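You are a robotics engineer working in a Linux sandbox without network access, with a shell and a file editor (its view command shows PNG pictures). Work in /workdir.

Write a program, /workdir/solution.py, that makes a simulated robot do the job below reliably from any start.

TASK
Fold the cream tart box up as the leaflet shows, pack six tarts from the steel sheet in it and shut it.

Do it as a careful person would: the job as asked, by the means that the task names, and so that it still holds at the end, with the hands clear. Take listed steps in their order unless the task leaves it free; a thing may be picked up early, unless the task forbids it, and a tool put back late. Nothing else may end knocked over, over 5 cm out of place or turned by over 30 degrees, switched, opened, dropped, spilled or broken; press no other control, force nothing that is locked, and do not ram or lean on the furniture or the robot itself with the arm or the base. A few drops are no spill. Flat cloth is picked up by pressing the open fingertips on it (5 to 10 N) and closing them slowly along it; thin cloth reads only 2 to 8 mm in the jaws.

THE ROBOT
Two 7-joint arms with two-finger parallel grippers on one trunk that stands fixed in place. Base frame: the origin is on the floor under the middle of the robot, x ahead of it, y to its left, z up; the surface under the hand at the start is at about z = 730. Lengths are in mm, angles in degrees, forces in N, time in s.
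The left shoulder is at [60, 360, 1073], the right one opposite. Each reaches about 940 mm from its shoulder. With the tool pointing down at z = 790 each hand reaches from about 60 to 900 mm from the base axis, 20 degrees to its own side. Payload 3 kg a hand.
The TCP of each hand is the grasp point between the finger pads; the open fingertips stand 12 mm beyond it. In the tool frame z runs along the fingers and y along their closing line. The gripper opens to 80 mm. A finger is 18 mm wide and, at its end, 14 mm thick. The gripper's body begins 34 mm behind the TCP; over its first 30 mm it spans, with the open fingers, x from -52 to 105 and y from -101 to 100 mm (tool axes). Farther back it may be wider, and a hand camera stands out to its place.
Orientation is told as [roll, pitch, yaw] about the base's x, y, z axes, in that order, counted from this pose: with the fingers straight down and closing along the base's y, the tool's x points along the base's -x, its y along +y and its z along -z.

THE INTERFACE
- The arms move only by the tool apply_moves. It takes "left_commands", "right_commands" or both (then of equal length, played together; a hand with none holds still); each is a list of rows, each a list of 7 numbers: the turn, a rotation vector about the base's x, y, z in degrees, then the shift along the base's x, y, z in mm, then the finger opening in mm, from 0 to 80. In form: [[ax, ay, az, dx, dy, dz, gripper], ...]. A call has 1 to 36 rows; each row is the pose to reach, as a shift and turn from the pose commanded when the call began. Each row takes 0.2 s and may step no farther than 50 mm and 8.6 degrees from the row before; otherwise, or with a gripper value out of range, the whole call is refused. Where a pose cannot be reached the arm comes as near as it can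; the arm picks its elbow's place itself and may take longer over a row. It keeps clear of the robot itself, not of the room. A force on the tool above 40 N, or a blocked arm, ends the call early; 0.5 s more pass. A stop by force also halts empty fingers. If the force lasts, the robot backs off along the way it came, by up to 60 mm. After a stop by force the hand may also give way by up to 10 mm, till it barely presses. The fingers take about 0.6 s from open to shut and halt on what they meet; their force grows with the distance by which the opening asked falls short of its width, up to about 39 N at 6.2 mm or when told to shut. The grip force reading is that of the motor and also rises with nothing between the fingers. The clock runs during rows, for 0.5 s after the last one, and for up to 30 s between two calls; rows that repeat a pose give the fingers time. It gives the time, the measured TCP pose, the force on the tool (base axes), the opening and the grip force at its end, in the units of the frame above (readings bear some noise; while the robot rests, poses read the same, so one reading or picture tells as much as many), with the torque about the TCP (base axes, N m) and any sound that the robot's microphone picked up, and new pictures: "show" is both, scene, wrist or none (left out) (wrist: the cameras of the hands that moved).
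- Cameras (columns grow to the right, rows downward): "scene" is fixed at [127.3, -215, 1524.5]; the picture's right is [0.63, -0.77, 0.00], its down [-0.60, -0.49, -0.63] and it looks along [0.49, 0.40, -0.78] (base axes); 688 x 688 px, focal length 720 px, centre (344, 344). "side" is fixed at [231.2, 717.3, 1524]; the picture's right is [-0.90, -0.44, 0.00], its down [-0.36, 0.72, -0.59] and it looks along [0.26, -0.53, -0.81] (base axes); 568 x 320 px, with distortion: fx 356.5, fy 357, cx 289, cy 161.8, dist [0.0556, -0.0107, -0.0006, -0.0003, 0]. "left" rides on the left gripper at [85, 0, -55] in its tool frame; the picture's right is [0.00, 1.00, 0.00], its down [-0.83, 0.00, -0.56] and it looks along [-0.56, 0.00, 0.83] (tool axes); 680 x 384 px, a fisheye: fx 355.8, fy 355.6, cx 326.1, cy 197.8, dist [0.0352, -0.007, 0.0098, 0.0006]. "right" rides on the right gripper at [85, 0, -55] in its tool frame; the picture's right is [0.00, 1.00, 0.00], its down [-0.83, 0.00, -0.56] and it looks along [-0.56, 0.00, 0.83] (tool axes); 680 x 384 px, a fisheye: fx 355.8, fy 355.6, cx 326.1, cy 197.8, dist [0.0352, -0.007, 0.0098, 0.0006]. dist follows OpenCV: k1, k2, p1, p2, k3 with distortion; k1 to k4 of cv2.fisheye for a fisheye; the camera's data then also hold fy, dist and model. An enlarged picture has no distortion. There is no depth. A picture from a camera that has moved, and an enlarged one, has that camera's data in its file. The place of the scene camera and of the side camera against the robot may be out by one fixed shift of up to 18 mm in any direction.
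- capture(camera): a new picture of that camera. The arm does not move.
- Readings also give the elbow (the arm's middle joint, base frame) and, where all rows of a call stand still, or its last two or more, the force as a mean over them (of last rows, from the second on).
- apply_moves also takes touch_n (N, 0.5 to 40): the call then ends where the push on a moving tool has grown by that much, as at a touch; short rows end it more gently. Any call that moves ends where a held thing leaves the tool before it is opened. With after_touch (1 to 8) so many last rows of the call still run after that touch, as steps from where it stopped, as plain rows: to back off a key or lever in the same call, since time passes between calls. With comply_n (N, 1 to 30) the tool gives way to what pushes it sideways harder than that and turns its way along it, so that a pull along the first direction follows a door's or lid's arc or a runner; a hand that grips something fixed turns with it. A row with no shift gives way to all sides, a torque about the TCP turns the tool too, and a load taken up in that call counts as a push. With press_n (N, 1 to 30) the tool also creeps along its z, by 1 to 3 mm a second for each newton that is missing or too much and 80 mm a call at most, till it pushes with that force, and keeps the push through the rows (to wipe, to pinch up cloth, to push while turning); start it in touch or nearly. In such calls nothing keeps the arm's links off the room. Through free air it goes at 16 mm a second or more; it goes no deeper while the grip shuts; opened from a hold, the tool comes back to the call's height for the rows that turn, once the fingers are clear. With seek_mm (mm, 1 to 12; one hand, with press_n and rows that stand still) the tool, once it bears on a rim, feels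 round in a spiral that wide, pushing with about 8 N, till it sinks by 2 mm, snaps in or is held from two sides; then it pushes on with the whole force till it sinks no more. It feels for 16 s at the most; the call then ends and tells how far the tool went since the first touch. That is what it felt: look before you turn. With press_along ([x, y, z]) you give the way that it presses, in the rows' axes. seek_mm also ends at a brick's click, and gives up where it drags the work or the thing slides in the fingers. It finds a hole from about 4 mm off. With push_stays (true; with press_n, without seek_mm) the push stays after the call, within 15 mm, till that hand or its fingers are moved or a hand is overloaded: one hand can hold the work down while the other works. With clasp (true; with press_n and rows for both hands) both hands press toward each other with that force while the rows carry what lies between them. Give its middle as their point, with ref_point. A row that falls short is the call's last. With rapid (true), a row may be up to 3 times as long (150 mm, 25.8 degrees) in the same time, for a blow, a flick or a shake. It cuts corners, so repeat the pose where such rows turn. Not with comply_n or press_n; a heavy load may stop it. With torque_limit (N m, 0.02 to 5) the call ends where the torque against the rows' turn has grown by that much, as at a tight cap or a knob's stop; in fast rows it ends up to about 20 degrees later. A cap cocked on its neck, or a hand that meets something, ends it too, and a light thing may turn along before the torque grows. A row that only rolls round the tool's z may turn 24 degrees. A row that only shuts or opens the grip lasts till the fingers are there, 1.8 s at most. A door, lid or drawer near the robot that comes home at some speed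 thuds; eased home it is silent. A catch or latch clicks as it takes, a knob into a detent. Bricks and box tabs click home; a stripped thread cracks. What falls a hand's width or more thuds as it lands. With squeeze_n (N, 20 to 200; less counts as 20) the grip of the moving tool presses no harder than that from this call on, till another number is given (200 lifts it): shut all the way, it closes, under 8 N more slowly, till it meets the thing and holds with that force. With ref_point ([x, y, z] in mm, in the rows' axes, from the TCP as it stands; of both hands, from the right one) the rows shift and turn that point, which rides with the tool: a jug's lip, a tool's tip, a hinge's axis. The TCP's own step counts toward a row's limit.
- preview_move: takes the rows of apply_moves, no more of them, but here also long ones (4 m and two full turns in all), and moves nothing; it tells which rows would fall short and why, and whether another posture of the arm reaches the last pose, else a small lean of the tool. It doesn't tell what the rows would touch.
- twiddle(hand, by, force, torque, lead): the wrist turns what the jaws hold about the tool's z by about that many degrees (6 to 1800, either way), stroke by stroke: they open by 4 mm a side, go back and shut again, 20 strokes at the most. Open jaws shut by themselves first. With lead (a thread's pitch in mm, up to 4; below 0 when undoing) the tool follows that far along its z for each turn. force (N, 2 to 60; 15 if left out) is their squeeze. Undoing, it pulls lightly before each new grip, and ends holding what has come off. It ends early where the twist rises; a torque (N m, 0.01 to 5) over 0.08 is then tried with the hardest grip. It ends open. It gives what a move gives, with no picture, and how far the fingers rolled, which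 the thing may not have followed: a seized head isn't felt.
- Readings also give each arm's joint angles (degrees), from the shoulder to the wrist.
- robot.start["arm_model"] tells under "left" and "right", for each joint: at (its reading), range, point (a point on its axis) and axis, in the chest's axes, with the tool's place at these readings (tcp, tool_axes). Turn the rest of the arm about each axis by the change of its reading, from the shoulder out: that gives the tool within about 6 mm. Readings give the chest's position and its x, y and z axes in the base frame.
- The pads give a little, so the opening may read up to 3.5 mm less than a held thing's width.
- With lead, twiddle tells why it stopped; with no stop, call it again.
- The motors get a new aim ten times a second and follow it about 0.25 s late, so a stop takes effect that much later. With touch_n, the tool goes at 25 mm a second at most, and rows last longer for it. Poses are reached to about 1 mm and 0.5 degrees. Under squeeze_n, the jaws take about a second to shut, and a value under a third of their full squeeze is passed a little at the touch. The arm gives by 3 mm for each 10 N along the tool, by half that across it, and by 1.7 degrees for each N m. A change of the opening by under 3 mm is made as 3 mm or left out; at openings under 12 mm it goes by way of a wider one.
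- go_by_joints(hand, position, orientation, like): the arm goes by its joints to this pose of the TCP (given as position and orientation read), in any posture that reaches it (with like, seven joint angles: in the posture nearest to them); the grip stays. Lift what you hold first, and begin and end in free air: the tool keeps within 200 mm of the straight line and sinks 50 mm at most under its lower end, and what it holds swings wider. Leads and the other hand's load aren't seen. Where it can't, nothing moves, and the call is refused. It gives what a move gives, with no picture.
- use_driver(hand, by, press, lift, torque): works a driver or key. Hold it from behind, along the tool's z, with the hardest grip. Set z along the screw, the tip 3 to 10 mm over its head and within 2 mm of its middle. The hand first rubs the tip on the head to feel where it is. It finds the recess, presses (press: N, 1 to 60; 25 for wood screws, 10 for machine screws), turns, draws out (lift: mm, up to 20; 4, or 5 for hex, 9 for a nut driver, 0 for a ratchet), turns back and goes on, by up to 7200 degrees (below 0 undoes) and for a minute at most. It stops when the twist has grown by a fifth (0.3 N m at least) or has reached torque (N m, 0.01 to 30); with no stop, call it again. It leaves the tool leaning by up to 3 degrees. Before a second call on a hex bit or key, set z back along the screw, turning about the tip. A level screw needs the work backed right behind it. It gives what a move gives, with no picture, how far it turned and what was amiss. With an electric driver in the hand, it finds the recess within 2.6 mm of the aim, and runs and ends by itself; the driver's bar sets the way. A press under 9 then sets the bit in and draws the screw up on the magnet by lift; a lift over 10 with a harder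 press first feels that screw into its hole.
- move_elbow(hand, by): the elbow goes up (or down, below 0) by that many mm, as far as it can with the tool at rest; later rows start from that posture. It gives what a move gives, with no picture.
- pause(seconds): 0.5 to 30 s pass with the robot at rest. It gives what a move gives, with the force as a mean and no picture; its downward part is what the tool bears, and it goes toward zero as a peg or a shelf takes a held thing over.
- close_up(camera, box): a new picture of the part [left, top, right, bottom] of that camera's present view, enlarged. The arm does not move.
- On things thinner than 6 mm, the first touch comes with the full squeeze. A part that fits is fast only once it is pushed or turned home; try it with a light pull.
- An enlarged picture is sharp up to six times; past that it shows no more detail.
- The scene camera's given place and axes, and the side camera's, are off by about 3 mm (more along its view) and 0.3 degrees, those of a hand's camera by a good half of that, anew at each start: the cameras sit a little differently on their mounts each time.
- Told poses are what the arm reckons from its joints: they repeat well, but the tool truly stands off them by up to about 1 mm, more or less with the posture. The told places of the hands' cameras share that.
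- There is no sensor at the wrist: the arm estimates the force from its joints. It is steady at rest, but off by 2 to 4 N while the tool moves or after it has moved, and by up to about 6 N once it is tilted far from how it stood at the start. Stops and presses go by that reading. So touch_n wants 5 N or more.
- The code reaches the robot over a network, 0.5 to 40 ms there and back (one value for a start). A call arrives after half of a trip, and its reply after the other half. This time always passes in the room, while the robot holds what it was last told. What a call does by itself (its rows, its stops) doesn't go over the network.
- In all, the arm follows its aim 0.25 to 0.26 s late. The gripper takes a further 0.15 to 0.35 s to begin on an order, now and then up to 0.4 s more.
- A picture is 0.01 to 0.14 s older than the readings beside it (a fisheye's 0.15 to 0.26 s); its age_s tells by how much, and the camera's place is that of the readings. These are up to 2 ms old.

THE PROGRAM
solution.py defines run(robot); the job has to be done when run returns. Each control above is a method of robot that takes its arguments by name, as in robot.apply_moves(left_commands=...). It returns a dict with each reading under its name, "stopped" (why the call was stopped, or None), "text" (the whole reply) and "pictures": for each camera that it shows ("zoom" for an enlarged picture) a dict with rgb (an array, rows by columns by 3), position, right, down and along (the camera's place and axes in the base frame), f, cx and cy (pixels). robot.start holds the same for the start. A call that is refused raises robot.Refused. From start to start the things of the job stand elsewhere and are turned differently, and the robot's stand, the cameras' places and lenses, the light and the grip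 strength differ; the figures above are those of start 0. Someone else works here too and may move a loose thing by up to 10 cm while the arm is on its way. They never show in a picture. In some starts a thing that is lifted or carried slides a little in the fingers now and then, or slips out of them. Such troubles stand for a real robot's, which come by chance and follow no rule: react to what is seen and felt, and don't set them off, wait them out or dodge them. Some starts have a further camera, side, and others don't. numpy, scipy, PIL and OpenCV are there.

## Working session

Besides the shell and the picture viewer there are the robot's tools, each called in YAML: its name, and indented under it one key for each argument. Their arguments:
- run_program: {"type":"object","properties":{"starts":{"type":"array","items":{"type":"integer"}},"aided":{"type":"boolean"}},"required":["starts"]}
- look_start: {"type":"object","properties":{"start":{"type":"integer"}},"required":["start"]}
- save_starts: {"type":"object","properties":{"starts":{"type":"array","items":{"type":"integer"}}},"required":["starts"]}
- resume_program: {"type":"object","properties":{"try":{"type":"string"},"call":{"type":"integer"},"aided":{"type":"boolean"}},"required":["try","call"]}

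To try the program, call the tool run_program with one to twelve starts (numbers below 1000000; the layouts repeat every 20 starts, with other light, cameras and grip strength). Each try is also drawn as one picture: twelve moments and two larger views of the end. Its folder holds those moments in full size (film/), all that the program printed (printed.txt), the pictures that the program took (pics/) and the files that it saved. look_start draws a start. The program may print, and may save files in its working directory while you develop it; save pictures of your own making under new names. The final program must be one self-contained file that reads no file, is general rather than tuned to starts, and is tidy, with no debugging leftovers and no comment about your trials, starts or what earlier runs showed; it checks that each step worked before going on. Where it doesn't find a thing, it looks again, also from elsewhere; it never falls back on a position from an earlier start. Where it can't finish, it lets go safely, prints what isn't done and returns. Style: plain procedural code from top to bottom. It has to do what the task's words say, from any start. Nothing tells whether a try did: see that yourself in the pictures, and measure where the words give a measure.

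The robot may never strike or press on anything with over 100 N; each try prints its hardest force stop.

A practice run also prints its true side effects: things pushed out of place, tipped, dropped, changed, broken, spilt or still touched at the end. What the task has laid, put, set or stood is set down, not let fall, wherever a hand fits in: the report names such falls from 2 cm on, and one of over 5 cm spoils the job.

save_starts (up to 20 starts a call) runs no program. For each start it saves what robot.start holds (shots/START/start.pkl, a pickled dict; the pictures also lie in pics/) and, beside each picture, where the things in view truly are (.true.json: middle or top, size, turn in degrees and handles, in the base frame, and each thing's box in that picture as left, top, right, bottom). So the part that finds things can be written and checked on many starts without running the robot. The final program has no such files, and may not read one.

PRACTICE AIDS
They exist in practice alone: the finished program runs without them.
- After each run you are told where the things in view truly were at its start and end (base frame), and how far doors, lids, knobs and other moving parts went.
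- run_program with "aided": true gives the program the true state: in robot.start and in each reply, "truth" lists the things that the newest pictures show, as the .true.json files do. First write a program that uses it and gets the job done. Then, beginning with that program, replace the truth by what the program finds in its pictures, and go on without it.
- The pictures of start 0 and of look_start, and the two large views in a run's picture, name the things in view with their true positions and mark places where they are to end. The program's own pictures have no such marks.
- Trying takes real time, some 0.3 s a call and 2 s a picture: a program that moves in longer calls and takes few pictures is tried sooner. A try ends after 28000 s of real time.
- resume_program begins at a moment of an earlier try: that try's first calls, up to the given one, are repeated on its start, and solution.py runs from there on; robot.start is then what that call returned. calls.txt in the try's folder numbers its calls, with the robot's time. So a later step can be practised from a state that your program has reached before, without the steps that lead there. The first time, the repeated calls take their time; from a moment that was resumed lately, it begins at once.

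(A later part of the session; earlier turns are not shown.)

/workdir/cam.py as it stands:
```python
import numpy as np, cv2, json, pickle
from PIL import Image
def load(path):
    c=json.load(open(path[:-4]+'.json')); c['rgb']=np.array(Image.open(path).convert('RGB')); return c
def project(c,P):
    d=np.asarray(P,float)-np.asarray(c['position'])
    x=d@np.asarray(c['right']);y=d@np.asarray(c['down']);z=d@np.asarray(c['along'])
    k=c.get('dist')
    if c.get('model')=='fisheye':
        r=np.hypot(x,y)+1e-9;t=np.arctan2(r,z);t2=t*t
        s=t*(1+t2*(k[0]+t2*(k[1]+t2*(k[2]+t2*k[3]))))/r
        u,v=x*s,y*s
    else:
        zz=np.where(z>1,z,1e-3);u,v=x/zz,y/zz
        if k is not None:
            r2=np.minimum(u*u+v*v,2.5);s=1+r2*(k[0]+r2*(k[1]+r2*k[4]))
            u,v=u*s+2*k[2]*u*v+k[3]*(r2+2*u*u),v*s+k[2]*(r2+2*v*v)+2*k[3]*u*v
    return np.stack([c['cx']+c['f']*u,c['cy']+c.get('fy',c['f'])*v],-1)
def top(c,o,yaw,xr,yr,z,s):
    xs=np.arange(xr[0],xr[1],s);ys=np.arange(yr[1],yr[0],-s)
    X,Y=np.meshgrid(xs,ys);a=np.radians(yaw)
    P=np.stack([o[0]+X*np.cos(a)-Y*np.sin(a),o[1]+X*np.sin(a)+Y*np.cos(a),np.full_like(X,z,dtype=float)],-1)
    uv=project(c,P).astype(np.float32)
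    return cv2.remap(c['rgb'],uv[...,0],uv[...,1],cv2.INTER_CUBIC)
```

run_program:
  starts: [43,45,51,58,44,48,52,53,57,59]
  aided: true

```text
start 43: the program ran to its end; ended at 1182 s after 653 calls; force stops 1, the hardest at 40 N; side effects: none; picture: runs/120_start43/film.png
truly, at the start (base frame, mm): cream tart box middle [471.0, 222.0, 731.0], turned -12.0 degrees; tart middle [473.0, -105.0, 744.0], turned -87.0 degrees; cream tart box inside top [472.0, 224.0, 733.0], turned -12.0 degrees; tart middle [327.0, -112.0, 744.0], turned 13.0 degrees; tart middle [400.0, -108.0, 744.0], turned -37.0 degrees; tart middle [323.0, -38.0, 744.0], turned 38.0 degrees; tart middle [396.0, -34.0, 744.0], turned -12.0 degrees; tart middle [469.0, -31.0, 744.0], turned -62.0 degrees; cream tart box back wall middle [491.0, 319.0, 731.0], turned to -0.0 degrees (shut 90.0, open 0.0); cream tart box left back ear middle [380.0, 342.0, 731.0], turned to 0.0 degrees (shut 90.0, open 0.0); cream tart box left side middle [359.0, 245.0, 731.0], turned to 0.0 degrees (shut 90.0, open 0.0); cream tart box lid middle [510.0, 411.0, 731.0], turned to 0.0 degrees (shut 90.0, open 0.0); cream tart box right back ear middle [603.0, 296.0, 731.0], turned to 0.0 degrees (shut 90.0, open 0.0); cream tart box right side middle [583.0, 199.0, 731.0], turned to 0.0 degrees (shut 90.0, open 0.0); cream tart box left lid wing middle [409.0, 435.0, 731.0], turned to 0.0 degrees (shut 90.0, open 0.0); cream tart box front wall middle [451.0, 125.0, 731.0], turned to -0.0 degrees (shut 90.0, open 0.0)
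truly, at the end (base frame, mm): cream tart box middle [518.0, 194.0, 731.0], turned 15.0 degrees; tart middle [466.0, 208.0, 743.0], turned -62.0 degrees; cream tart box inside top [517.0, 196.0, 733.0], turned 15.0 degrees; tart middle [511.0, 220.0, 743.0], turned -11.0 degrees; tart middle [555.0, 232.0, 743.0], turned 38.0 degrees; tart middle [477.0, 161.0, 743.0], turned -88.0 degrees; tart middle [522.0, 174.0, 743.0], turned -37.0 degrees; tart middle [568.0, 186.0, 743.0], turned 12.0 degrees; cream tart box wall top middle [537.0, 123.0, 777.0], turned to 85.7 degrees (shut 90.0, open 0.0); cream tart box lid middle [516.0, 201.0, 777.0], turned to 92.7 degrees (shut 90.0, open 0.0); cream tart box lid flap middle [535.0, 131.0, 759.0], turned to 86.8 degrees (shut 90.0, open 0.0); cream tart box inner wall middle [536.0, 127.0, 755.0], turned to 93.4 degrees (shut 90.0, open 0.0); cream tart box left front ear middle [476.0, 107.0, 754.0], turned to 89.6 degrees (shut 90.0, open 0.0); cream tart box front wall middle [538.0, 120.0, 754.0], turned to 89.4 degrees (shut 90.0, open 0.0); cream tart box left lid wing middle [433.0, 176.0, 759.0], turned to 91.0 degrees (shut 90.0, open 0.0); cream tart box left side middle [429.0, 170.0, 754.0], turned to 90.0 degrees (shut 90.0, open 0.0)
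truly, parts that move: cream tart box back wall turns from 90 (shut) to 0 (open) degrees: -0 at the start, -0.2 to 90.5 on the way, 87.2 at the end; cream tart box left back ear turns from 90 (shut) to 0 (open) degrees: 0 at the start, -20.9 to 148 on the way, 89.4 at the end; cream tart box left side turns from 90 (shut) to 0 (open) degrees: 0 at the start, -0.1 to 143.4 on the way, 90 at the end; cream tart box lid turns from 90 (shut) to 0 (open) degrees: 0 at the start, 0 to 92.7 on the way, 92.7 at the end; cream tart box right back ear turns from 90 (shut) to 0 (open) degrees: 0 at the start, -24.6 to 152.3 on the way, 89.3 at the end; cream tart box right side turns from 90 (shut) to 0 (open) degrees: 0 at the start, 0 to 144.8 on the way, 89.4 at the end; cream tart box left lid wing turns from 90 (shut) to 0 (open) degrees: 0 at the start, 0 to 152.6 on the way, 91 at the end; cream tart box front wall turns from 90 (shut) to 0 (open) degrees: -0 at the start, -0.1 to 90.6 on the way, 89.4 at the end
Trouble: stopped in row 5 (left hand): the force on the tool passed its limit at 40 N (the readings are from after the stop); the commanded pose is now the measured one
The box is folded, packed and shut.

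start 45: the program ran to its end; ended at 1220 s after 682 calls; force stops 0; side effects: tart was let fall 3 cm into its place; picture: runs/120_start45/film.png
truly, at the start (base frame, mm): cream tart box middle [411.0, 174.0, 731.0], turned -2.0 degrees; tart middle [553.0, -94.0, 744.0], turned -74.0 degrees; cream tart box inside top [412.0, 176.0, 733.0], turned -2.0 degrees; tart middle [409.0, -72.0, 744.0], turned 26.0 degrees; tart middle [397.0, -145.0, 744.0], turned 1.0 degrees; tart middle [470.0, -156.0, 744.0], turned -49.0 degrees; tart middle [481.0, -83.0, 744.0], turned -24.0 degrees; tart middle [542.0, -167.0, 744.0], turned -99.0 degrees; leaflet middle [703.0, 292.0, 863.0], turned -96.0 degrees; basket middle [455.0, -375.0, 748.0], turned -90.0 degrees; cream tart box right side middle [526.0, 171.0, 731.0], turned to 0.0 degrees (shut 90.0, open 0.0); cream tart box right back ear middle [528.0, 270.0, 731.0], turned to 0.0 degrees (shut 90.0, open 0.0); steel sheet middle [475.0, -119.0, 734.0], turned 81.0 degrees; cream tart box right front ear middle [522.0, 69.0, 731.0], turned to -0.0 degrees (shut 90.0, open 0.0); cream tart box right lid wing middle [521.0, 367.0, 731.0], turned to 0.0 degrees (shut 90.0, open 0.0); cream tart box back wall middle [414.0, 274.0, 731.0], turned to -0.0 degrees (shut 90.0, open 0.0)
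truly, at the end (base frame, mm): cream tart box middle [437.0, 246.0, 731.0], turned 15.0 degrees; tart middle [384.0, 260.0, 743.0], turned 26.0 degrees; cream tart box inside top [437.0, 247.0, 733.0], turned 15.0 degrees; tart middle [437.0, 200.0, 743.0], turned -25.0 degrees; tart middle [430.0, 272.0, 743.0], turned -73.0 degrees; tart middle [475.0, 285.0, 743.0], turned 2.0 degrees; tart middle [394.0, 215.0, 743.0], turned -50.0 degrees; tart middle [488.0, 237.0, 743.0], turned -95.0 degrees; cream tart box wall top middle [457.0, 175.0, 777.0], turned to 85.1 degrees (shut 90.0, open 0.0); cream tart box lid middle [435.0, 252.0, 776.0], turned to 93.0 degrees (shut 90.0, open 0.0); cream tart box lid flap middle [454.0, 183.0, 758.0], turned to 86.6 degrees (shut 90.0, open 0.0); cream tart box inner wall middle [456.0, 178.0, 755.0], turned to 94.0 degrees (shut 90.0, open 0.0); cream tart box left front ear middle [396.0, 158.0, 754.0], turned to 89.6 degrees (shut 90.0, open 0.0); cream tart box front wall middle [457.0, 171.0, 754.0], turned to 89.4 degrees (shut 90.0, open 0.0); cream tart box left lid wing middle [352.0, 227.0, 759.0], turned to 91.2 degrees (shut 90.0, open 0.0); cream tart box left side middle [349.0, 221.0, 754.0], turned to 90.0 degrees (shut 90.0, open 0.0)
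truly, parts that move: cream tart box right side turns from 90 (shut) to 0 (open) degrees: 0 at the start, 0 to 145.5 on the way, 89.4 at the end; cream tart box right back ear turns from 90 (shut) to 0 (open) degrees: 0 at the start, -26.4 to 149.1 on the way, 89.3 at the end; cream tart box right front ear turns from 90 (shut) to 0 (open) degrees: -0 at the start, -26.4 to 147.4 on the way, 89.6 at the end; cream tart box right lid wing turns from 90 (shut) to 0 (open) degrees: 0 at the start, 0 to 154.3 on the way, 92 at the end; cream tart box back wall turns from 90 (shut) to 0 (open) degrees: -0 at the start, -0.5 to 90.6 on the way, 87.2 at the end; cream tart box lid flap turns from 90 (shut) to 0 (open) degrees: 0 at the start, 0 to 119.7 on the way, 86.6 at the end; cream tart box lid turns from 90 (shut) to 0 (open) degrees: 0 at the start, 0 to 93 on the way, 93 at the end; cream tart box left lid wing turns from 90 (shut) to 0 (open) degrees: 0 at the start, -0.1 to 152.8 on the way, 91.2 at the end
Trouble: the tart has slipped
Trouble: the tart has slipped
The box is folded, packed and shut.

start 51: the program ran to its end; ended at 971 s after 560 calls; force stops 0; side effects: none; picture: runs/120_start51/film.png
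truly, at the start (base frame, mm): cream tart box middle [600.0, 180.0, 731.0], turned 7.0 degrees; tart middle [490.0, -142.0, 744.0], turned 117.0 degrees; cream tart box inside top [600.0, 182.0, 733.0], turned 7.0 degrees; tart middle [632.0, -62.0, 744.0], turned -168.0 degrees; tart middle [487.0, -68.0, 744.0], turned 92.0 degrees; tart middle [560.0, -65.0, 744.0], turned 142.0 degrees; tart middle [563.0, -139.0, 744.0], turned 167.0 degrees; tart middle [636.0, -136.0, 744.0], turned -143.0 degrees; cream tart box left back ear middle [475.0, 263.0, 731.0], turned to 0.0 degrees (shut 90.0, open 0.0); cream tart box left side middle [487.0, 165.0, 731.0], turned to 0.0 degrees (shut 90.0, open 0.0); steel sheet middle [561.0, -102.0, 734.0], turned -88.0 degrees; cream tart box back wall middle [587.0, 278.0, 731.0], turned to -0.0 degrees (shut 90.0, open 0.0); cream tart box left lid wing middle [472.0, 361.0, 731.0], turned to 0.0 degrees (shut 90.0, open 0.0); cream tart box left front ear middle [500.0, 64.0, 731.0], turned to -0.0 degrees (shut 90.0, open 0.0); basket middle [555.0, -375.0, 748.0], turned -90.0 degrees; cream tart box lid middle [575.0, 372.0, 731.0], turned to 0.0 degrees (shut 90.0, open 0.0)
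truly, at the end (base frame, mm): cream tart box middle [513.0, 192.0, 731.0], turned 15.0 degrees; tart middle [461.0, 207.0, 743.0], turned -167.0 degrees; cream tart box inside top [512.0, 194.0, 733.0], turned 15.0 degrees; tart middle [507.0, 220.0, 743.0], turned 143.0 degrees; tart middle [551.0, 233.0, 743.0], turned 93.0 degrees; tart middle [474.0, 160.0, 743.0], turned -142.0 degrees; tart middle [520.0, 172.0, 743.0], turned 171.0 degrees; tart middle [565.0, 185.0, 743.0], turned 118.0 degrees; cream tart box wall top middle [532.0, 121.0, 777.0], turned to 86.8 degrees (shut 90.0, open 0.0); cream tart box lid middle [511.0, 199.0, 776.0], turned to 93.4 degrees (shut 90.0, open 0.0); cream tart box lid flap middle [530.0, 129.0, 757.0], turned to 86.2 degrees (shut 90.0, open 0.0); cream tart box inner wall middle [531.0, 125.0, 755.0], turned to 92.2 degrees (shut 90.0, open 0.0); cream tart box left front ear middle [471.0, 105.0, 754.0], turned to 89.6 degrees (shut 90.0, open 0.0); cream tart box front wall middle [533.0, 118.0, 754.0], turned to 89.4 degrees (shut 90.0, open 0.0); cream tart box left lid wing middle [428.0, 174.0, 759.0], turned to 91.8 degrees (shut 90.0, open 0.0); cream tart box left side middle [424.0, 168.0, 754.0], turned to 89.9 degrees (shut 90.0, open 0.0)
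truly, parts that move: cream tart box left back ear turns from 90 (shut) to 0 (open) degrees: 0 at the start, -36.8 to 145.3 on the way, 89.4 at the end; cream tart box left side turns from 90 (shut) to 0 (open) degrees: 0 at the start, -0.1 to 148.5 on the way, 89.9 at the end; cream tart box back wall turns from 90 (shut) to 0 (open) degrees: -0 at the start, -0.3 to 90.6 on the way, 87.2 at the end; cream tart box left lid wing turns from 90 (shut) to 0 (open) degrees: 0 at the start, -0.1 to 153.8 on the way, 91.8 at the end; cream tart box left front ear turns from 90 (shut) to 0 (open) degrees: -0 at the start, -36.9 to 146 on the way, 89.6 at the end; cream tart box lid turns from 90 (shut) to 0 (open) degrees: 0 at the start, 0 to 93.4 on the way, 93.4 at the end; cream tart box lid flap turns from 90 (shut) to 0 (open) degrees: 0 at the start, 0 to 116.3 on the way, 86.2 at the end; cream tart box right lid wing turns from 90 (shut) to 0 (open) degrees: 0 at the start, 0 to 154.2 on the way, 92 at the end
The box is folded, packed and shut.

start 58: the program ran to its end; ended at 247 s after 123 calls; force stops 0; side effects: none; picture: runs/120_start58/film.png
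truly, at the start (base frame, mm): cream tart box middle [543.0, 277.0, 731.0], turned 11.0 degrees; tart middle [590.0, 5.0, 744.0], turned -94.0 degrees; cream tart box inside top [542.0, 278.0, 733.0], turned 11.0 degrees; tart middle [645.0, -84.0, 744.0], turned -119.0 degrees; tart middle [628.0, -154.0, 744.0], turned -169.0 degrees; tart middle [662.0, -13.0, 744.0], turned -69.0 degrees; tart middle [573.0, -66.0, 744.0], turned -144.0 degrees; tart middle [556.0, -137.0, 744.0], turned 166.0 degrees; steel sheet middle [609.0, -75.0, 734.0], turned -14.0 degrees; cream tart box front wall middle [562.0, 179.0, 731.0], turned to -0.0 degrees (shut 90.0, open 0.0); cream tart box wall top middle [567.0, 154.0, 731.0], turned to -0.0 degrees (shut 90.0, open 0.0); cream tart box left side middle [431.0, 254.0, 731.0], turned to 0.0 degrees (shut 90.0, open 0.0); basket middle [555.0, -325.0, 748.0], turned -90.0 degrees; cream tart box left front ear middle [451.0, 154.0, 731.0], turned to -0.0 degrees (shut 90.0, open 0.0); cream tart box inner wall middle [572.0, 129.0, 731.0], turned to 0.0 degrees (shut 90.0, open 0.0); cream tart box back wall middle [523.0, 374.0, 731.0], turned to -0.0 degrees (shut 90.0, open 0.0)
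truly, at the end (base frame, mm): cream tart box middle [456.0, 239.0, 731.0], turned 9.0 degrees; tart middle [590.0, 5.0, 744.0], turned -94.0 degrees; cream tart box inside top [455.0, 241.0, 733.0], turned 9.0 degrees; tart middle [645.0, -84.0, 744.0], turned -119.0 degrees; tart middle [628.0, -154.0, 744.0], turned -169.0 degrees; tart middle [662.0, -13.0, 744.0], turned -69.0 degrees; tart middle [573.0, -66.0, 744.0], turned -144.0 degrees; tart middle [556.0, -137.0, 744.0], turned 166.0 degrees; cream tart box left front ear middle [374.0, 124.0, 754.0], turned to -13.3 degrees (shut 90.0, open 0.0); cream tart box left side middle [364.0, 224.0, 754.0], turned to 87.4 degrees (shut 90.0, open 0.0); cream tart box lid middle [425.0, 430.0, 731.0], turned to -0.0 degrees (shut 90.0, open 0.0); cream tart box front wall middle [471.0, 141.0, 732.0], turned to 0.1 degrees (shut 90.0, open 0.0); cream tart box wall top middle [476.0, 116.0, 732.0], turned to -0.0 degrees (shut 90.0, open 0.0); cream tart box right back ear middle [537.0, 352.0, 754.0], turned to -13.2 degrees (shut 90.0, open 0.0); cream tart box lid flap middle [411.0, 518.0, 732.0], turned to 0.1 degrees (shut 90.0, open 0.0); cream tart box right front ear middle [569.0, 155.0, 754.0], turned to -13.2 degrees (shut 90.0, open 0.0)
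truly, parts that move: cream tart box front wall turns from 90 (shut) to 0 (open) degrees: -0 at the start, -0 to 0.1 on the way, 0.1 at the end; cream tart box wall top turns from 90 (shut) to 0 (open) degrees: -0 at the start, -0.1 to -0 on the way, -0 at the end; cream tart box left side turns from 90 (shut) to 0 (open) degrees: 0 at the start, -0.1 to 146.3 on the way, 87.4 at the end; cream tart box left front ear turns from 90 (shut) to 0 (open) degrees: -0 at the start, -27.9 to 0.1 on the way, -13.3 at the end; cream tart box inner wall turns from 90 (shut) to 0 (open) degrees: 0 at the start, 0 to 0.1 on the way, 0.1 at the end; cream tart box back wall turns from 90 (shut) to 0 (open) degrees: -0 at the start, -0.3 to 0.1 on the way, 0 at the end; cream tart box lid turns from 90 (shut) to 0 (open) degrees: 0 at the start, -0.3 to 0 on the way, -0 at the end; cream tart box left lid wing turns from 90 (shut) to 0 (open) degrees: 0 at the start, 0 to 0.1 on the way, 0.1 at the end
Not done: the box cannot be made out

start 44: the program ran to its end; ended at 1250 s after 734 calls; force stops 1, the hardest at 40 N; side effects: none; picture: runs/120_start44/film.png
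truly, at the start (base frame, mm): cream tart box middle [412.0, 183.0, 731.0], turned 9.0 degrees; tart middle [608.0, -202.0, 744.0], turned -103.0 degrees; cream tart box inside top [412.0, 185.0, 733.0], turned 9.0 degrees; tart middle [482.0, -97.0, 744.0], turned 22.0 degrees; tart middle [554.0, -113.0, 744.0], turned -28.0 degrees; tart middle [625.0, -130.0, 744.0], turned -78.0 degrees; tart middle [466.0, -169.0, 744.0], turned -3.0 degrees; tart middle [537.0, -185.0, 744.0], turned -53.0 degrees; cream tart box right side middle [525.0, 200.0, 731.0], turned to 0.0 degrees (shut 90.0, open 0.0); leaflet middle [738.0, 290.0, 863.0], turned -89.0 degrees; cream tart box right back ear middle [510.0, 298.0, 731.0], turned to 0.0 degrees (shut 90.0, open 0.0); cream tart box right front ear middle [540.0, 99.0, 731.0], turned to -0.0 degrees (shut 90.0, open 0.0); cream tart box back wall middle [398.0, 281.0, 731.0], turned to -0.0 degrees (shut 90.0, open 0.0); basket middle [505.0, -375.0, 748.0], turned -90.0 degrees; cream tart box front wall middle [427.0, 85.0, 731.0], turned to -0.0 degrees (shut 90.0, open 0.0); cream tart box wall top middle [431.0, 59.0, 731.0], turned to -0.0 degrees (shut 90.0, open 0.0)
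truly, at the end (base frame, mm): cream tart box middle [441.0, 252.0, 731.0], turned 15.0 degrees; tart middle [394.0, 267.0, 743.0], turned 19.0 degrees; cream tart box inside top [441.0, 253.0, 733.0], turned 15.0 degrees; tart middle [435.0, 277.0, 743.0], turned -31.0 degrees; tart middle [480.0, 289.0, 743.0], turned -79.0 degrees; tart middle [491.0, 243.0, 743.0], turned -104.0 degrees; cream tart box wall top middle [460.0, 180.0, 777.0], turned to 85.7 degrees (shut 90.0, open 0.0); cream tart box lid middle [440.0, 258.0, 776.0], turned to 92.8 degrees (shut 90.0, open 0.0); cream tart box lid flap middle [458.0, 188.0, 758.0], turned to 86.7 degrees (shut 90.0, open 0.0); cream tart box inner wall middle [459.0, 184.0, 755.0], turned to 93.4 degrees (shut 90.0, open 0.0); cream tart box left front ear middle [399.0, 165.0, 754.0], turned to 89.6 degrees (shut 90.0, open 0.0); cream tart box front wall middle [461.0, 177.0, 754.0], turned to 89.4 degrees (shut 90.0, open 0.0); cream tart box left lid wing middle [356.0, 234.0, 759.0], turned to 90.9 degrees (shut 90.0, open 0.0); cream tart box left side middle [353.0, 229.0, 754.0], turned to 89.4 degrees (shut 90.0, open 0.0); cream tart box right front ear middle [521.0, 196.0, 754.0], turned to 89.6 degrees (shut 90.0, open 0.0); cream tart box right lid wing middle [524.0, 277.0, 759.0], turned to 91.4 degrees (shut 90.0, open 0.0)
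truly, parts that move: cream tart box right side turns from 90 (shut) to 0 (open) degrees: 0 at the start, 0 to 146.3 on the way, 89.4 at the end; cream tart box right back ear turns from 90 (shut) to 0 (open) degrees: 0 at the start, -27.9 to 149.3 on the way, 89.3 at the end; cream tart box right front ear turns from 90 (shut) to 0 (open) degrees: -0 at the start, -27.9 to 146.4 on the way, 89.6 at the end; cream tart box back wall turns from 90 (shut) to 0 (open) degrees: -0 at the start, -0.7 to 90.6 on the way, 87.2 at the end; cream tart box front wall turns from 90 (shut) to 0 (open) degrees: -0 at the start, -0.1 to 90.6 on the way, 89.4 at the end; cream tart box wall top turns from 90 (shut) to 0 (open) degrees: -0 at the start, -0 to 97.4 on the way, 85.7 at the end; cream tart box right lid wing turns from 90 (shut) to 0 (open) degrees: 0 at the start, 0 to 153.3 on the way, 91.4 at the end; cream tart box lid turns from 90 (shut) to 0 (open) degrees: -0 at the start, -0 to 92.8 on the way, 92.8 at the end
Trouble: stopped in row 22 (right hand): the force on the tool passed its limit at 40 N (the readings are from after the stop); the commanded pose is now the measured one
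Trouble: the box seems to have moved
Trouble: the box seems to have moved
Trouble: stopped in row 3 (right hand): the force on the tool changed by as much as was asked; the commanded pose now lies on the row's line, as far along as the tool got
The box is folded, packed and shut.

start 48: the program ran to its end; ended at 1012 s after 588 calls; force stops 0; side effects: none; picture: runs/120_start48/film.png
truly, at the start (base frame, mm): cream tart box middle [452.0, 268.0, 731.0], turned 6.0 degrees; tart middle [440.0, -108.0, 744.0], turned 159.0 degrees; cream tart box inside top [452.0, 270.0, 733.0], turned 6.0 degrees; tart middle [374.0, -27.0, 744.0], turned 84.0 degrees; tart middle [447.0, -34.0, 744.0], turned 134.0 degrees; tart middle [367.0, -100.0, 744.0], turned 109.0 degrees; tart middle [512.0, -115.0, 744.0], turned -151.0 degrees; tart middle [520.0, -41.0, 744.0], turned -176.0 degrees; basket middle [505.0, -325.0, 748.0], turned -90.0 degrees; cream tart box front wall middle [463.0, 170.0, 731.0], turned to -0.0 degrees (shut 90.0, open 0.0); cream tart box wall top middle [466.0, 144.0, 731.0], turned to -0.0 degrees (shut 90.0, open 0.0); cream tart box right side middle [565.0, 281.0, 731.0], turned to 0.0 degrees (shut 90.0, open 0.0); cream tart box inner wall middle [468.0, 119.0, 731.0], turned to 0.0 degrees (shut 90.0, open 0.0); cream tart box right front ear middle [576.0, 180.0, 731.0], turned to -0.0 degrees (shut 90.0, open 0.0); steel sheet middle [443.0, -71.0, 734.0], turned -96.0 degrees; leaflet middle [739.0, 207.0, 863.0], turned -91.0 degrees
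truly, at the end (base frame, mm): cream tart box middle [477.0, 220.0, 731.0], turned 15.0 degrees; tart middle [425.0, 235.0, 743.0], turned 84.0 degrees; cream tart box inside top [477.0, 222.0, 733.0], turned 15.0 degrees; tart middle [469.0, 247.0, 743.0], turned 134.0 degrees; tart middle [514.0, 260.0, 743.0], turned -151.0 degrees; tart middle [436.0, 188.0, 743.0], turned -145.0 degrees; tart middle [482.0, 200.0, 743.0], turned 110.0 degrees; tart middle [527.0, 212.0, 743.0], turned 159.0 degrees; cream tart box wall top middle [496.0, 149.0, 777.0], turned to 85.2 degrees (shut 90.0, open 0.0); cream tart box lid middle [475.0, 227.0, 775.0], turned to 93.9 degrees (shut 90.0, open 0.0); cream tart box lid flap middle [494.0, 157.0, 755.0], turned to 85.7 degrees (shut 90.0, open 0.0); cream tart box inner wall middle [495.0, 153.0, 755.0], turned to 93.8 degrees (shut 90.0, open 0.0); cream tart box left front ear middle [435.0, 133.0, 754.0], turned to 89.6 degrees (shut 90.0, open 0.0); cream tart box front wall middle [497.0, 146.0, 754.0], turned to 89.4 degrees (shut 90.0, open 0.0); cream tart box left lid wing middle [392.0, 202.0, 758.0], turned to 91.9 degrees (shut 90.0, open 0.0); cream tart box left side middle [389.0, 197.0, 754.0], turned to 89.9 degrees (shut 90.0, open 0.0)
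truly, parts that move: cream tart box front wall turns from 90 (shut) to 0 (open) degrees: -0 at the start, -0 to 90.6 on the way, 89.4 at the end; cream tart box wall top turns from 90 (shut) to 0 (open) degrees: -0 at the start, -0.1 to 97.5 on the way, 85.2 at the end; cream tart box right side turns from 90 (shut) to 0 (open) degrees: 0 at the start, 0 to 145.5 on the way, 89.5 at the end; cream tart box inner wall turns from 90 (shut) to 0 (open) degrees: 0 at the start, 0 to 111.5 on the way, 93.8 at the end; cream tart box right front ear turns from 90 (shut) to 0 (open) degrees: -0 at the start, -26.5 to 149.5 on the way, 89.6 at the end; cream tart box lid turns from 90 (shut) to 0 (open) degrees: 0 at the start, 0 to 93.9 on the way, 93.9 at the end; cream tart box back wall turns from 90 (shut) to 0 (open) degrees: -0 at the start, -0.7 to 90.6 on the way, 87.3 at the end; cream tart box right lid wing turns from 90 (shut) to 0 (open) degrees: 0 at the start, 0 to 154.1 on the way, 91.9 at the end
The box is folded, packed and shut.

start 52: the program ran to its end; ended at 1190 s after 668 calls; force stops 1, the hardest at 40 N; side effects: none; picture: runs/120_start52/film.png
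truly, at the start (base frame, mm): cream tart box middle [513.0, 264.0, 731.0], turned -26.0 degrees; tart middle [373.0, -170.0, 744.0], turned -158.0 degrees; cream tart box inside top [513.0, 265.0, 733.0], turned -26.0 degrees; tart middle [299.0, -166.0, 744.0], turned 177.0 degrees; tart middle [377.0, -97.0, 744.0], turned -108.0 degrees; tart middle [381.0, -24.0, 744.0], turned -58.0 degrees; tart middle [307.0, -20.0, 744.0], turned -83.0 degrees; tart middle [303.0, -93.0, 744.0], turned -133.0 degrees; cream tart box back wall middle [556.0, 353.0, 731.0], turned to -0.0 degrees (shut 90.0, open 0.0); cream tart box right back ear middle [658.0, 303.0, 731.0], turned to 0.0 degrees (shut 90.0, open 0.0); cream tart box right side middle [615.0, 214.0, 731.0], turned to 0.0 degrees (shut 90.0, open 0.0); cream tart box lid middle [597.0, 438.0, 731.0], turned to 0.0 degrees (shut 90.0, open 0.0); cream tart box left back ear middle [453.0, 402.0, 731.0], turned to 0.0 degrees (shut 90.0, open 0.0); cream tart box left side middle [410.0, 314.0, 731.0], turned to 0.0 degrees (shut 90.0, open 0.0); cream tart box front wall middle [469.0, 175.0, 731.0], turned to -0.0 degrees (shut 90.0, open 0.0); cream tart box right lid wing middle [692.0, 395.0, 731.0], turned to 0.0 degrees (shut 90.0, open 0.0)
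truly, at the end (base frame, mm): cream tart box middle [511.0, 198.0, 731.0], turned 15.0 degrees; tart middle [459.0, 213.0, 743.0], turned -82.0 degrees; cream tart box inside top [511.0, 200.0, 733.0], turned 15.0 degrees; tart middle [504.0, 225.0, 743.0], turned -58.0 degrees; tart middle [549.0, 237.0, 743.0], turned -133.0 degrees; tart middle [471.0, 165.0, 743.0], turned -109.0 degrees; tart middle [517.0, 177.0, 743.0], turned 176.0 degrees; tart middle [563.0, 190.0, 743.0], turned -157.0 degrees; cream tart box wall top middle [530.0, 127.0, 777.0], turned to 86.6 degrees (shut 90.0, open 0.0); cream tart box lid middle [509.0, 205.0, 776.0], turned to 92.8 degrees (shut 90.0, open 0.0); cream tart box lid flap middle [528.0, 135.0, 758.0], turned to 86.7 degrees (shut 90.0, open 0.0); cream tart box inner wall middle [529.0, 131.0, 755.0], turned to 92.5 degrees (shut 90.0, open 0.0); cream tart box left front ear middle [470.0, 111.0, 754.0], turned to 89.6 degrees (shut 90.0, open 0.0); cream tart box front wall middle [531.0, 124.0, 754.0], turned to 89.4 degrees (shut 90.0, open 0.0); cream tart box left lid wing middle [427.0, 179.0, 759.0], turned to 91.5 degrees (shut 90.0, open 0.0); cream tart box left side middle [423.0, 174.0, 754.0], turned to 90.1 degrees (shut 90.0, open 0.0)
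truly, parts that move: cream tart box back wall turns from 90 (shut) to 0 (open) degrees: -0 at the start, -0.2 to 90.6 on the way, 87.2 at the end; cream tart box right back ear turns from 90 (shut) to 0 (open) degrees: 0 at the start, -25.2 to 147.1 on the way, 89.3 at the end; cream tart box right side turns from 90 (shut) to 0 (open) degrees: 0 at the start, 0 to 145.1 on the way, 89.4 at the end; cream tart box lid turns from 90 (shut) to 0 (open) degrees: 0 at the start, 0 to 92.8 on the way, 92.8 at the end; cream tart box left back ear turns from 90 (shut) to 0 (open) degrees: 0 at the start, -27.9 to 153.2 on the way, 89.4 at the end; cream tart box left side turns from 90 (shut) to 0 (open) degrees: 0 at the start, -0.1 to 146.6 on the way, 90.1 at the end; cream tart box front wall turns from 90 (shut) to 0 (open) degrees: -0 at the start, -0 to 90.6 on the way, 89.4 at the end; cream tart box right lid wing turns from 90 (shut) to 0 (open) degrees: 0 at the start, 0 to 154 on the way, 91.9 at the end
Trouble: stopped in row 3 (left hand): the force on the tool passed its limit at 40 N (the readings are from after the stop); the commanded pose is now the measured one
The box is folded, packed and shut.

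start 53: the program ran to its end; ended at 1038 s after 583 calls; force stops 1, the hardest at 40 N; side effects: none; picture: runs/120_start53/film.png
truly, at the start (base frame, mm): cream tart box middle [538.0, 154.0, 731.0], turned 34.0 degrees; tart middle [364.0, -165.0, 744.0], turned 94.0 degrees; cream tart box inside top [537.0, 155.0, 733.0], turned 34.0 degrees; tart middle [432.0, -192.0, 744.0], turned 144.0 degrees; tart middle [391.0, -96.0, 744.0], turned 69.0 degrees; tart middle [500.0, -218.0, 744.0], turned -166.0 degrees; tart middle [527.0, -149.0, 744.0], turned 169.0 degrees; tart middle [459.0, -123.0, 744.0], turned 119.0 degrees; cream tart box back wall middle [482.0, 236.0, 731.0], turned to -0.0 degrees (shut 90.0, open 0.0); cream tart box right side middle [632.0, 218.0, 731.0], turned to 0.0 degrees (shut 90.0, open 0.0); cream tart box right back ear middle [576.0, 299.0, 731.0], turned to 0.0 degrees (shut 90.0, open 0.0); cream tart box left side middle [444.0, 89.0, 731.0], turned to 0.0 degrees (shut 90.0, open 0.0); cream tart box left back ear middle [388.0, 171.0, 731.0], turned to 0.0 degrees (shut 90.0, open 0.0); cream tart box lid middle [429.0, 313.0, 731.0], turned to 0.0 degrees (shut 90.0, open 0.0); cream tart box front wall middle [594.0, 72.0, 731.0], turned to -0.0 degrees (shut 90.0, open 0.0); cream tart box wall top middle [609.0, 50.0, 731.0], turned to -0.0 degrees (shut 90.0, open 0.0)
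truly, at the end (base frame, mm): cream tart box middle [526.0, 200.0, 731.0], turned 21.0 degrees; tart middle [473.0, 210.0, 743.0], turned 67.0 degrees; cream tart box inside top [525.0, 202.0, 733.0], turned 21.0 degrees; tart middle [516.0, 226.0, 743.0], turned 117.0 degrees; tart middle [560.0, 243.0, 743.0], turned 167.0 degrees; tart middle [489.0, 164.0, 743.0], turned 96.0 degrees; tart middle [534.0, 180.0, 743.0], turned 142.0 degrees; tart middle [578.0, 197.0, 743.0], turned -168.0 degrees; cream tart box wall top middle [552.0, 131.0, 777.0], turned to 87.0 degrees (shut 90.0, open 0.0); cream tart box lid middle [524.0, 207.0, 776.0], turned to 93.4 degrees (shut 90.0, open 0.0); cream tart box left front ear middle [493.0, 109.0, 754.0], turned to 89.6 degrees (shut 90.0, open 0.0); cream tart box lid flap middle [549.0, 139.0, 757.0], turned to 86.2 degrees (shut 90.0, open 0.0); cream tart box inner wall middle [551.0, 135.0, 755.0], turned to 92.1 degrees (shut 90.0, open 0.0); cream tart box front wall middle [553.0, 128.0, 754.0], turned to 89.3 degrees (shut 90.0, open 0.0); cream tart box left lid wing middle [444.0, 174.0, 759.0], turned to 93.2 degrees (shut 90.0, open 0.0); cream tart box left side middle [440.0, 168.0, 754.0], turned to 89.8 degrees (shut 90.0, open 0.0)
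truly, parts that move: cream tart box back wall turns from 90 (shut) to 0 (open) degrees: -0 at the start, -0.1 to 90.6 on the way, 87.2 at the end; cream tart box right side turns from 90 (shut) to 0 (open) degrees: 0 at the start, 0 to 144.8 on the way, 89.5 at the end; cream tart box right back ear turns from 90 (shut) to 0 (open) degrees: 0 at the start, -24.6 to 150.5 on the way, 89.4 at the end; cream tart box left side turns from 90 (shut) to 0 (open) degrees: 0 at the start, -0.2 to 146 on the way, 89.8 at the end; cream tart box left back ear turns from 90 (shut) to 0 (open) degrees: 0 at the start, -27.7 to 149.2 on the way, 89.4 at the end; cream tart box lid turns from 90 (shut) to 0 (open) degrees: 0 at the start, -0.1 to 93.4 on the way, 93.4 at the end; cream tart box front wall turns from 90 (shut) to 0 (open) degrees: -0 at the start, -0 to 90.6 on the way, 89.3 at the end; cream tart box wall top turns from 90 (shut) to 0 (open) degrees: -0 at the start, -0 to 97.4 on the way, 87 at the end
Trouble: stopped in row 2 (left hand): the force on the tool passed its limit at 40 N (the readings are from after the stop); the commanded pose is now the measured one
The box is folded, packed and shut.

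start 57: the program ran to its end; ended at 1037 s after 581 calls; force stops 1, the hardest at 40 N; side effects: none; picture: runs/120_start57/film.png
truly, at the start (base frame, mm): cream tart box middle [511.0, 65.0, 731.0], turned 25.0 degrees; tart middle [413.0, -176.0, 744.0], turned 83.0 degrees; cream tart box inside top [510.0, 66.0, 733.0], turned 25.0 degrees; tart middle [485.0, -185.0, 744.0], turned 133.0 degrees; tart middle [548.0, -268.0, 744.0], turned -152.0 degrees; tart middle [557.0, -195.0, 744.0], turned -177.0 degrees; tart middle [403.0, -249.0, 744.0], turned 108.0 degrees; tart middle [476.0, -259.0, 744.0], turned 158.0 degrees; basket middle [505.0, -475.0, 748.0], turned -90.0 degrees; cream tart box back wall middle [469.0, 154.0, 731.0], turned to -0.0 degrees (shut 90.0, open 0.0); cream tart box right side middle [614.0, 113.0, 731.0], turned to 0.0 degrees (shut 90.0, open 0.0); cream tart box right back ear middle [572.0, 203.0, 731.0], turned to 0.0 degrees (shut 90.0, open 0.0); steel sheet middle [480.0, -222.0, 734.0], turned -97.0 degrees; cream tart box front wall middle [553.0, -25.0, 731.0], turned to -0.0 degrees (shut 90.0, open 0.0); cream tart box left side middle [408.0, 16.0, 731.0], turned to 0.0 degrees (shut 90.0, open 0.0); cream tart box left back ear middle [366.0, 105.0, 731.0], turned to 0.0 degrees (shut 90.0, open 0.0)
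truly, at the end (base frame, mm): cream tart box middle [522.0, 178.0, 731.0], turned 18.0 degrees; tart middle [469.0, 190.0, 743.0], turned 85.0 degrees; cream tart box inside top [521.0, 180.0, 733.0], turned 18.0 degrees; tart middle [513.0, 203.0, 743.0], turned 135.0 degrees; tart middle [557.0, 219.0, 743.0], turned -174.0 degrees; tart middle [482.0, 143.0, 743.0], turned 112.0 degrees; tart middle [527.0, 158.0, 743.0], turned 161.0 degrees; tart middle [572.0, 173.0, 743.0], turned -148.0 degrees; cream tart box wall top middle [545.0, 108.0, 777.0], turned to 86.7 degrees (shut 90.0, open 0.0); cream tart box lid middle [519.0, 185.0, 776.0], turned to 93.1 degrees (shut 90.0, open 0.0); cream tart box lid flap middle [542.0, 116.0, 758.0], turned to 86.5 degrees (shut 90.0, open 0.0); cream tart box left front ear middle [485.0, 89.0, 754.0], turned to 89.6 degrees (shut 90.0, open 0.0); cream tart box inner wall middle [544.0, 112.0, 755.0], turned to 92.4 degrees (shut 90.0, open 0.0); cream tart box front wall middle [546.0, 105.0, 754.0], turned to 89.4 degrees (shut 90.0, open 0.0); cream tart box left lid wing middle [438.0, 155.0, 759.0], turned to 91.9 degrees (shut 90.0, open 0.0); cream tart box left side middle [435.0, 149.0, 754.0], turned to 89.9 degrees (shut 90.0, open 0.0)
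truly, parts that move: cream tart box back wall turns from 90 (shut) to 0 (open) degrees: -0 at the start, -0.2 to 90.6 on the way, 87.2 at the end; cream tart box right side turns from 90 (shut) to 0 (open) degrees: 0 at the start, 0 to 145.5 on the way, 89.4 at the end; cream tart box right back ear turns from 90 (shut) to 0 (open) degrees: 0 at the start, -26.5 to 149.7 on the way, 89.3 at the end; cream tart box front wall turns from 90 (shut) to 0 (open) degrees: -0 at the start, -0 to 90.6 on the way, 89.4 at the end; cream tart box left side turns from 90 (shut) to 0 (open) degrees: 0 at the start, -0.1 to 146.6 on the way, 89.9 at the end; cream tart box left back ear turns from 90 (shut) to 0 (open) degrees: 0 at the start, -27.9 to 150.5 on the way, 89.4 at the end; cream tart box left front ear turns from 90 (shut) to 0 (open) degrees: -0 at the start, -28 to 144.2 on the way, 89.6 at the end; cream tart box inner wall turns from 90 (shut) to 0 (open) degrees: 0 at the start, 0 to 108.1 on the way, 92.4 at the end
Trouble: stopped in row 3 (left hand): the force on the tool passed its limit at 40 N (the readings are from after the stop); the commanded pose is now the measured one
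The box is folded, packed and shut.

start 59: the program ran to its end; ended at 239 s after 116 calls; force stops 0; side effects: none; picture: runs/120_start59/film.png
truly, at the start (base frame, mm): cream tart box middle [542.0, 249.0, 731.0], turned 26.0 degrees; tart middle [640.0, -107.0, 744.0], turned 172.0 degrees; cream tart box inside top [542.0, 251.0, 733.0], turned 26.0 degrees; tart middle [559.0, -43.0, 744.0], turned 97.0 degrees; tart middle [713.0, -98.0, 744.0], turned -138.0 degrees; tart middle [631.0, -34.0, 744.0], turned 147.0 degrees; tart middle [703.0, -25.0, 744.0], turned -163.0 degrees; tart middle [568.0, -117.0, 744.0], turned 122.0 degrees; basket middle [605.0, -325.0, 748.0], turned -90.0 degrees; cream tart box right front ear middle [689.0, 208.0, 731.0], turned to -0.0 degrees (shut 90.0, open 0.0); cream tart box front wall middle [586.0, 160.0, 731.0], turned to -0.0 degrees (shut 90.0, open 0.0); cream tart box right side middle [645.0, 299.0, 731.0], turned to 0.0 degrees (shut 90.0, open 0.0); cream tart box wall top middle [597.0, 137.0, 731.0], turned to -0.0 degrees (shut 90.0, open 0.0); cream tart box inner wall middle [608.0, 114.0, 731.0], turned to 0.0 degrees (shut 90.0, open 0.0); leaflet middle [882.0, 301.0, 863.0], turned -83.0 degrees; steel sheet middle [636.0, -71.0, 734.0], turned -83.0 degrees
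truly, at the end (base frame, mm): cream tart box middle [468.0, 206.0, 732.0], turned 15.0 degrees; tart middle [640.0, -107.0, 744.0], turned 172.0 degrees; cream tart box inside top [467.0, 207.0, 733.0], turned 15.0 degrees; tart middle [559.0, -43.0, 744.0], turned 97.0 degrees; tart middle [713.0, -98.0, 744.0], turned -138.0 degrees; tart middle [631.0, -34.0, 744.0], turned 147.0 degrees; tart middle [703.0, -25.0, 744.0], turned -163.0 degrees; tart middle [568.0, -117.0, 744.0], turned 122.0 degrees; cream tart box left front ear middle [398.0, 82.0, 753.0], turned to -12.1 degrees (shut 90.0, open 0.0); cream tart box left side middle [377.0, 181.0, 754.0], turned to 83.2 degrees (shut 90.0, open 0.0); cream tart box lid middle [417.0, 392.0, 731.0], turned to 0.0 degrees (shut 90.0, open 0.0); cream tart box right back ear middle [537.0, 326.0, 754.0], turned to -13.3 degrees (shut 90.0, open 0.0); cream tart box front wall middle [494.0, 110.0, 732.0], turned to 0.3 degrees (shut 90.0, open 0.0); cream tart box left back ear middle [382.0, 258.0, 757.0], turned to 91.4 degrees (shut 90.0, open 0.0); cream tart box wall top middle [501.0, 85.0, 732.0], turned to 0.0 degrees (shut 90.0, open 0.0); cream tart box right lid wing middle [517.0, 422.0, 732.0], turned to 0.1 degrees (shut 90.0, open 0.0)
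truly, parts that move: cream tart box right front ear turns from 90 (shut) to 0 (open) degrees: -0 at the start, -27.9 to -0 on the way, -13.2 at the end; cream tart box front wall turns from 90 (shut) to 0 (open) degrees: -0 at the start, -0 to 0.3 on the way, 0.3 at the end; cream tart box right side turns from 90 (shut) to 0 (open) degrees: 0 at the start, 0 to 146.4 on the way, 87.5 at the end; cream tart box wall top turns from 90 (shut) to 0 (open) degrees: -0 at the start, -0 to -0 on the way, 0 at the end; cream tart box inner wall turns from 90 (shut) to 0 (open) degrees: 0 at the start, 0 to 0 on the way, -0 at the end; cream tart box lid turns from 90 (shut) to 0 (open) degrees: -0 at the start, -0.1 to 0.2 on the way, 0 at the end; cream tart box back wall turns from 90 (shut) to 0 (open) degrees: -0 at the start, -0.7 to 0.1 on the way, -0 at the end; cream tart box right lid wing turns from 90 (shut) to 0 (open) degrees: 0 at the start, 0 to 0.1 on the way, 0.1 at the end
Not done: the box cannot be made out
```

```bash
cd /workdir; ./sm.sh 120; tail -22 runs/120_start58/log.txt | cut -c1-230; tail -22 runs/120_start59/log.txt | cut -c1-230
```

```text
120_start43 [1@12 x2 mv*2] [7@218 x2 mv, 254:loss] [10@344 x2 ] [11@396 x2 406:(left hand):  40 N] [12@434 x7 mv, 457:loss*5] [13@629 DONE t=1182]
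120_start44 [1@28 x2 mv, 35:(right hand):  40 N] [6@205 mv*2, 210:the box seems to have moved] [7@246 x2 ] [12@424 x9 mv*2, 495:the box seems to have moved, 542:(right hand): the force on the tool changed by as much as wa, 591:loss*3] [13@709 DONE t=1250]
120_start45 [1@12 x2 mv*2] [7@247 x2 ] [12@434 x8 448:loss*5, 497:notheld*4, 499:the tart has slipped*2] [13@657 DONE t=1220]
120_start48 [7@201 x2 224:loss] [12@362 x7 mv, 385:loss*4] [13@563 DONE t=1012]
120_start51 [7@177 x2 200:loss] [12@350 x7 361:loss*6] [13@536 DONE t=970]
120_start52 [1@11 x2 mv*2] [7@244 x3 271:(left hand):  40 N] [12@446 x7 459:loss*3] [13@644 DONE t=1190]
120_start53 [7@165 x3 188:(left hand):  40 N] [8@236 x2 mv] [12@376 x7 390:loss*4] [13@559 DONE t=1038]
120_start57 [1@11 x2 ] [7@189 x3 212:(left hand):  40 N] [12@373 x7 387:loss*6] [13@558 DONE t=1037]
120_start58 [3@100 mv, 123:Not done: the box cannot be made out]
120_start59 [3@75 mv, 116:Not done: the box cannot be made out]
 100   213      fit (497.1 325.1 72.4)  n 276 spread 0.29 contra 0.09
 100   213      fit (497.1 325.1 72.4)  n 276 spread 0.29 contra 0.09
 100   213   located moved 2.1 (497.1 325.1 72.4) ls=87 rs=88 | TRUE (497 325 72 t0) rs=87 rfe=-13 rbe=-13 lbe=-13 lfe=-13 ls=87
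 100   213 STEP 3 do_ear right back ear
 100   213   carry to [456. 239.   9.]
 105   222      fit (496.5 325.6 72.5)  n 150 spread 0.56 contra 0.11
 105   222      fit hover 0.9
 113   237      fit (455.0 239.8 9.2)  n 194 spread 0.39 contra 0.16
 113   237      fit (455.0 239.8 9.2)  n 195 spread 0.39 contra 0.16
 116   239      fit (455.2 239.7 9.3)  n 194 spread 0.42 contra 0.16
 116   239      fit (455.2 239.7 9.3)  n 194 spread 0.42 contra 0.16
 116   239      fit (455.2 239.7 9.3)  n 194 spread 0.42 contra 0.16
 116   239      fit (455.2 239.7 9.3)  n 194 spread 0.42 contra 0.16
 119   242      fit (455.1 239.8 9.3)  n 194 spread 0.39 contra 0.17
 119   242      fit (455.1 239.8 9.3)  n 193 spread 0.39 contra 0.17
 119   242      fit (455.1 239.8 9.3)  n 194 spread 0.39 contra 0.17
 119   242      fit (455.1 239.8 9.3)  n 193 spread 0.39 contra 0.17
 122   244      fit (455.2 239.7 9.3)  n 197 spread 0.38 contra 0.16
 122   244      fit (455.2 239.7 9.3)  n 196 spread 0.38 contra 0.16
 122   244      fit (455.2 239.7 9.3)  n 197 spread 0.38 contra 0.16
 122   244      fit (455.2 239.7 9.3)  n 196 spread 0.38 contra 0.16
 123   247 PRINT Not done: the box cannot be made out
 109   230      fit (466.7 202.9 15.1)  n 153 spread 0.37 contra 0.18
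 112   233      fit (466.8 202.9 15.1)  n 154 spread 0.38 contra 0.18
 112   233      fit (466.7 202.9 15.1)  n 156 spread 0.38 contra 0.18
 112   233      fit (466.8 202.9 15.1)  n 154 spread 0.38 contra 0.18
 112   233      fit (466.8 202.9 15.1)  n 154 spread 0.38 contra 0.18
 112   233      fit (466.8 202.9 15.1)  n 154 spread 0.38 contra 0.18
 112   233      fit (466.8 202.9 15.1)  n 154 spread 0.38 contra 0.18
 112   233      fit (466.7 202.9 15.1)  n 156 spread 0.38 contra 0.18
 112   233      fit (466.7 202.9 15.1)  n 156 spread 0.38 contra 0.18
 112   233      fit (466.7 202.9 15.1)  n 156 spread 0.38 contra 0.18
 112   233      fit (466.7 202.9 15.1)  n 156 spread 0.38 contra 0.18
 115   236      fit (466.7 203.2 15.1)  n 152 spread 0.42 contra 0.18
 115   236      fit (466.7 203.1 15.1)  n 154 spread 0.42 contra 0.18
 115   236      fit (466.7 203.2 15.1)  n 152 spread 0.42 contra 0.18
 115   236      fit (466.7 203.2 15.1)  n 152 spread 0.42 contra 0.18
 115   236      fit (466.7 203.2 15.1)  n 152 spread 0.42 contra 0.18
 115   236      fit (466.7 203.2 15.1)  n 152 spread 0.42 contra 0.18
 115   236      fit (466.7 203.1 15.1)  n 154 spread 0.42 contra 0.18
 115   236      fit (466.7 203.1 15.1)  n 154 spread 0.42 contra 0.18
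 115   236      fit (466.7 203.1 15.1)  n 154 spread 0.42 contra 0.18
 115   236      fit (466.7 203.1 15.1)  n 154 spread 0.42 contra 0.18
 116   239 PRINT Not done: the box cannot be made out
```

```bash
cd /workdir; cat off.py
```

```text
import glob,json,time,sys,os
import numpy as np
from PIL import Image
from cam import load
np.set_printoptions(precision=2,suppress=True,linewidth=220)
for f in sorted(glob.glob('/workdir/src/[a-g]_*.py')): exec(compile(open(f).read(),f,'exec'))
def reset():
    S.clear(); S.update(mat={},mount={h:np.zeros(7) for h in HANDS},shoulder={'left':np.array([60,360,1073.]),'right':np.array([60,-360,1073.])})
def views_in(d):
    out=[]
    for f in sorted(glob.glob(d+'/pics/*.png'),key=lambda f:int(os.path.basename(f).split('_')[0])):
        h=os.path.basename(f)[:-4].split('_')[1]
        if h in HANDS:
            c=load(f); v=view_of(h,c); v['file']=f; v['pic']=c; out.append(v)
    return out
def draw(v,box,reach=4):
    im=straightened(v['pic'])[0].astype(np.uint8).copy()
    for p in outline_points(v,box)[2]: cv2.circle(im,tuple(int(round(x)) for x in p),1,(255,0,0),-1)
    for p in edge_matches(v,box,reach)[2]: cv2.circle(im,tuple(int(round(x)) for x in p),1,(0,255,0),-1)
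    return im
def sheet(ims,cols,name='pics/m.png',scale=1):
    ims=[cv2.resize(i,None,fx=scale,fy=scale,interpolation=cv2.INTER_AREA) for i in ims]
    ims+=[ims[0]*0]*(-len(ims)%cols)
    Image.fromarray(np.vstack([np.hstack(ims[i:i+cols]) for i in range(0,len(ims),cols)])).save(name)
def state(d,step=-1):
    reset(); L=[json.loads(l) for l in open(d+'/state.jsonl')]
    st=(L[-1] if step<0 else [l for l in L if l['step']==step][0])['S']
    S.update(st)
    for k in ('mount','shoulder'): S[k]={h:np.array(v) for h,v in st[k].items()}
    S['chest']=np.array(S['chest'])
def pics(d,nums):
    out=[]
    for n in nums:
        f=glob.glob(d+'/pics/%03d_*.png'%n)[0]; h=os.path.basename(f)[:-4].split('_')[1]
        c=load(f); v=view_of(h,c); v['file']=f; v['pic']=c; out.append(v)
    return out
def last(d,k=2):
    return pics(d,sorted(int(os.path.basename(f)[:3]) for f in glob.glob(d+'/pics/*.png'))[-k:])
def verdict(v,box):
    im=straightened(v['pic'])[0].astype(np.uint8).copy()
    _,_,spots,normals=outline_points(v,box)
    if len(spots):
      inner,outer=sample(v['warmth'],spots[:,None]+normals[:,None]*[[-4],[4]],0.6).T
      for p,i,o in zip(spots,inner,outer):
        c=(255,0,0) if i<0.3 else (255,0,255) if 0.95<o<1.5 else (0,255,0) if i>0.8 and o<0.3 else (255,255,0)
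        cv2.circle(im,tuple(int(round(x)) for x in p),2,c,-1)
    return im[20:500,110:810]
def at_call(d,call,k=2):
    caps=[int(c[0]) for c in (l.split() for l in open(d+'/calls.txt')) if c[-1]=='capture']
    nums=sorted(int(os.path.basename(f).split('_')[0]) for f in glob.glob(d+'/pics/*.png'))
    n=len(nums)-len(caps)+sum(c<=call for c in caps)
    return pics(d,nums[n-k:n])
```

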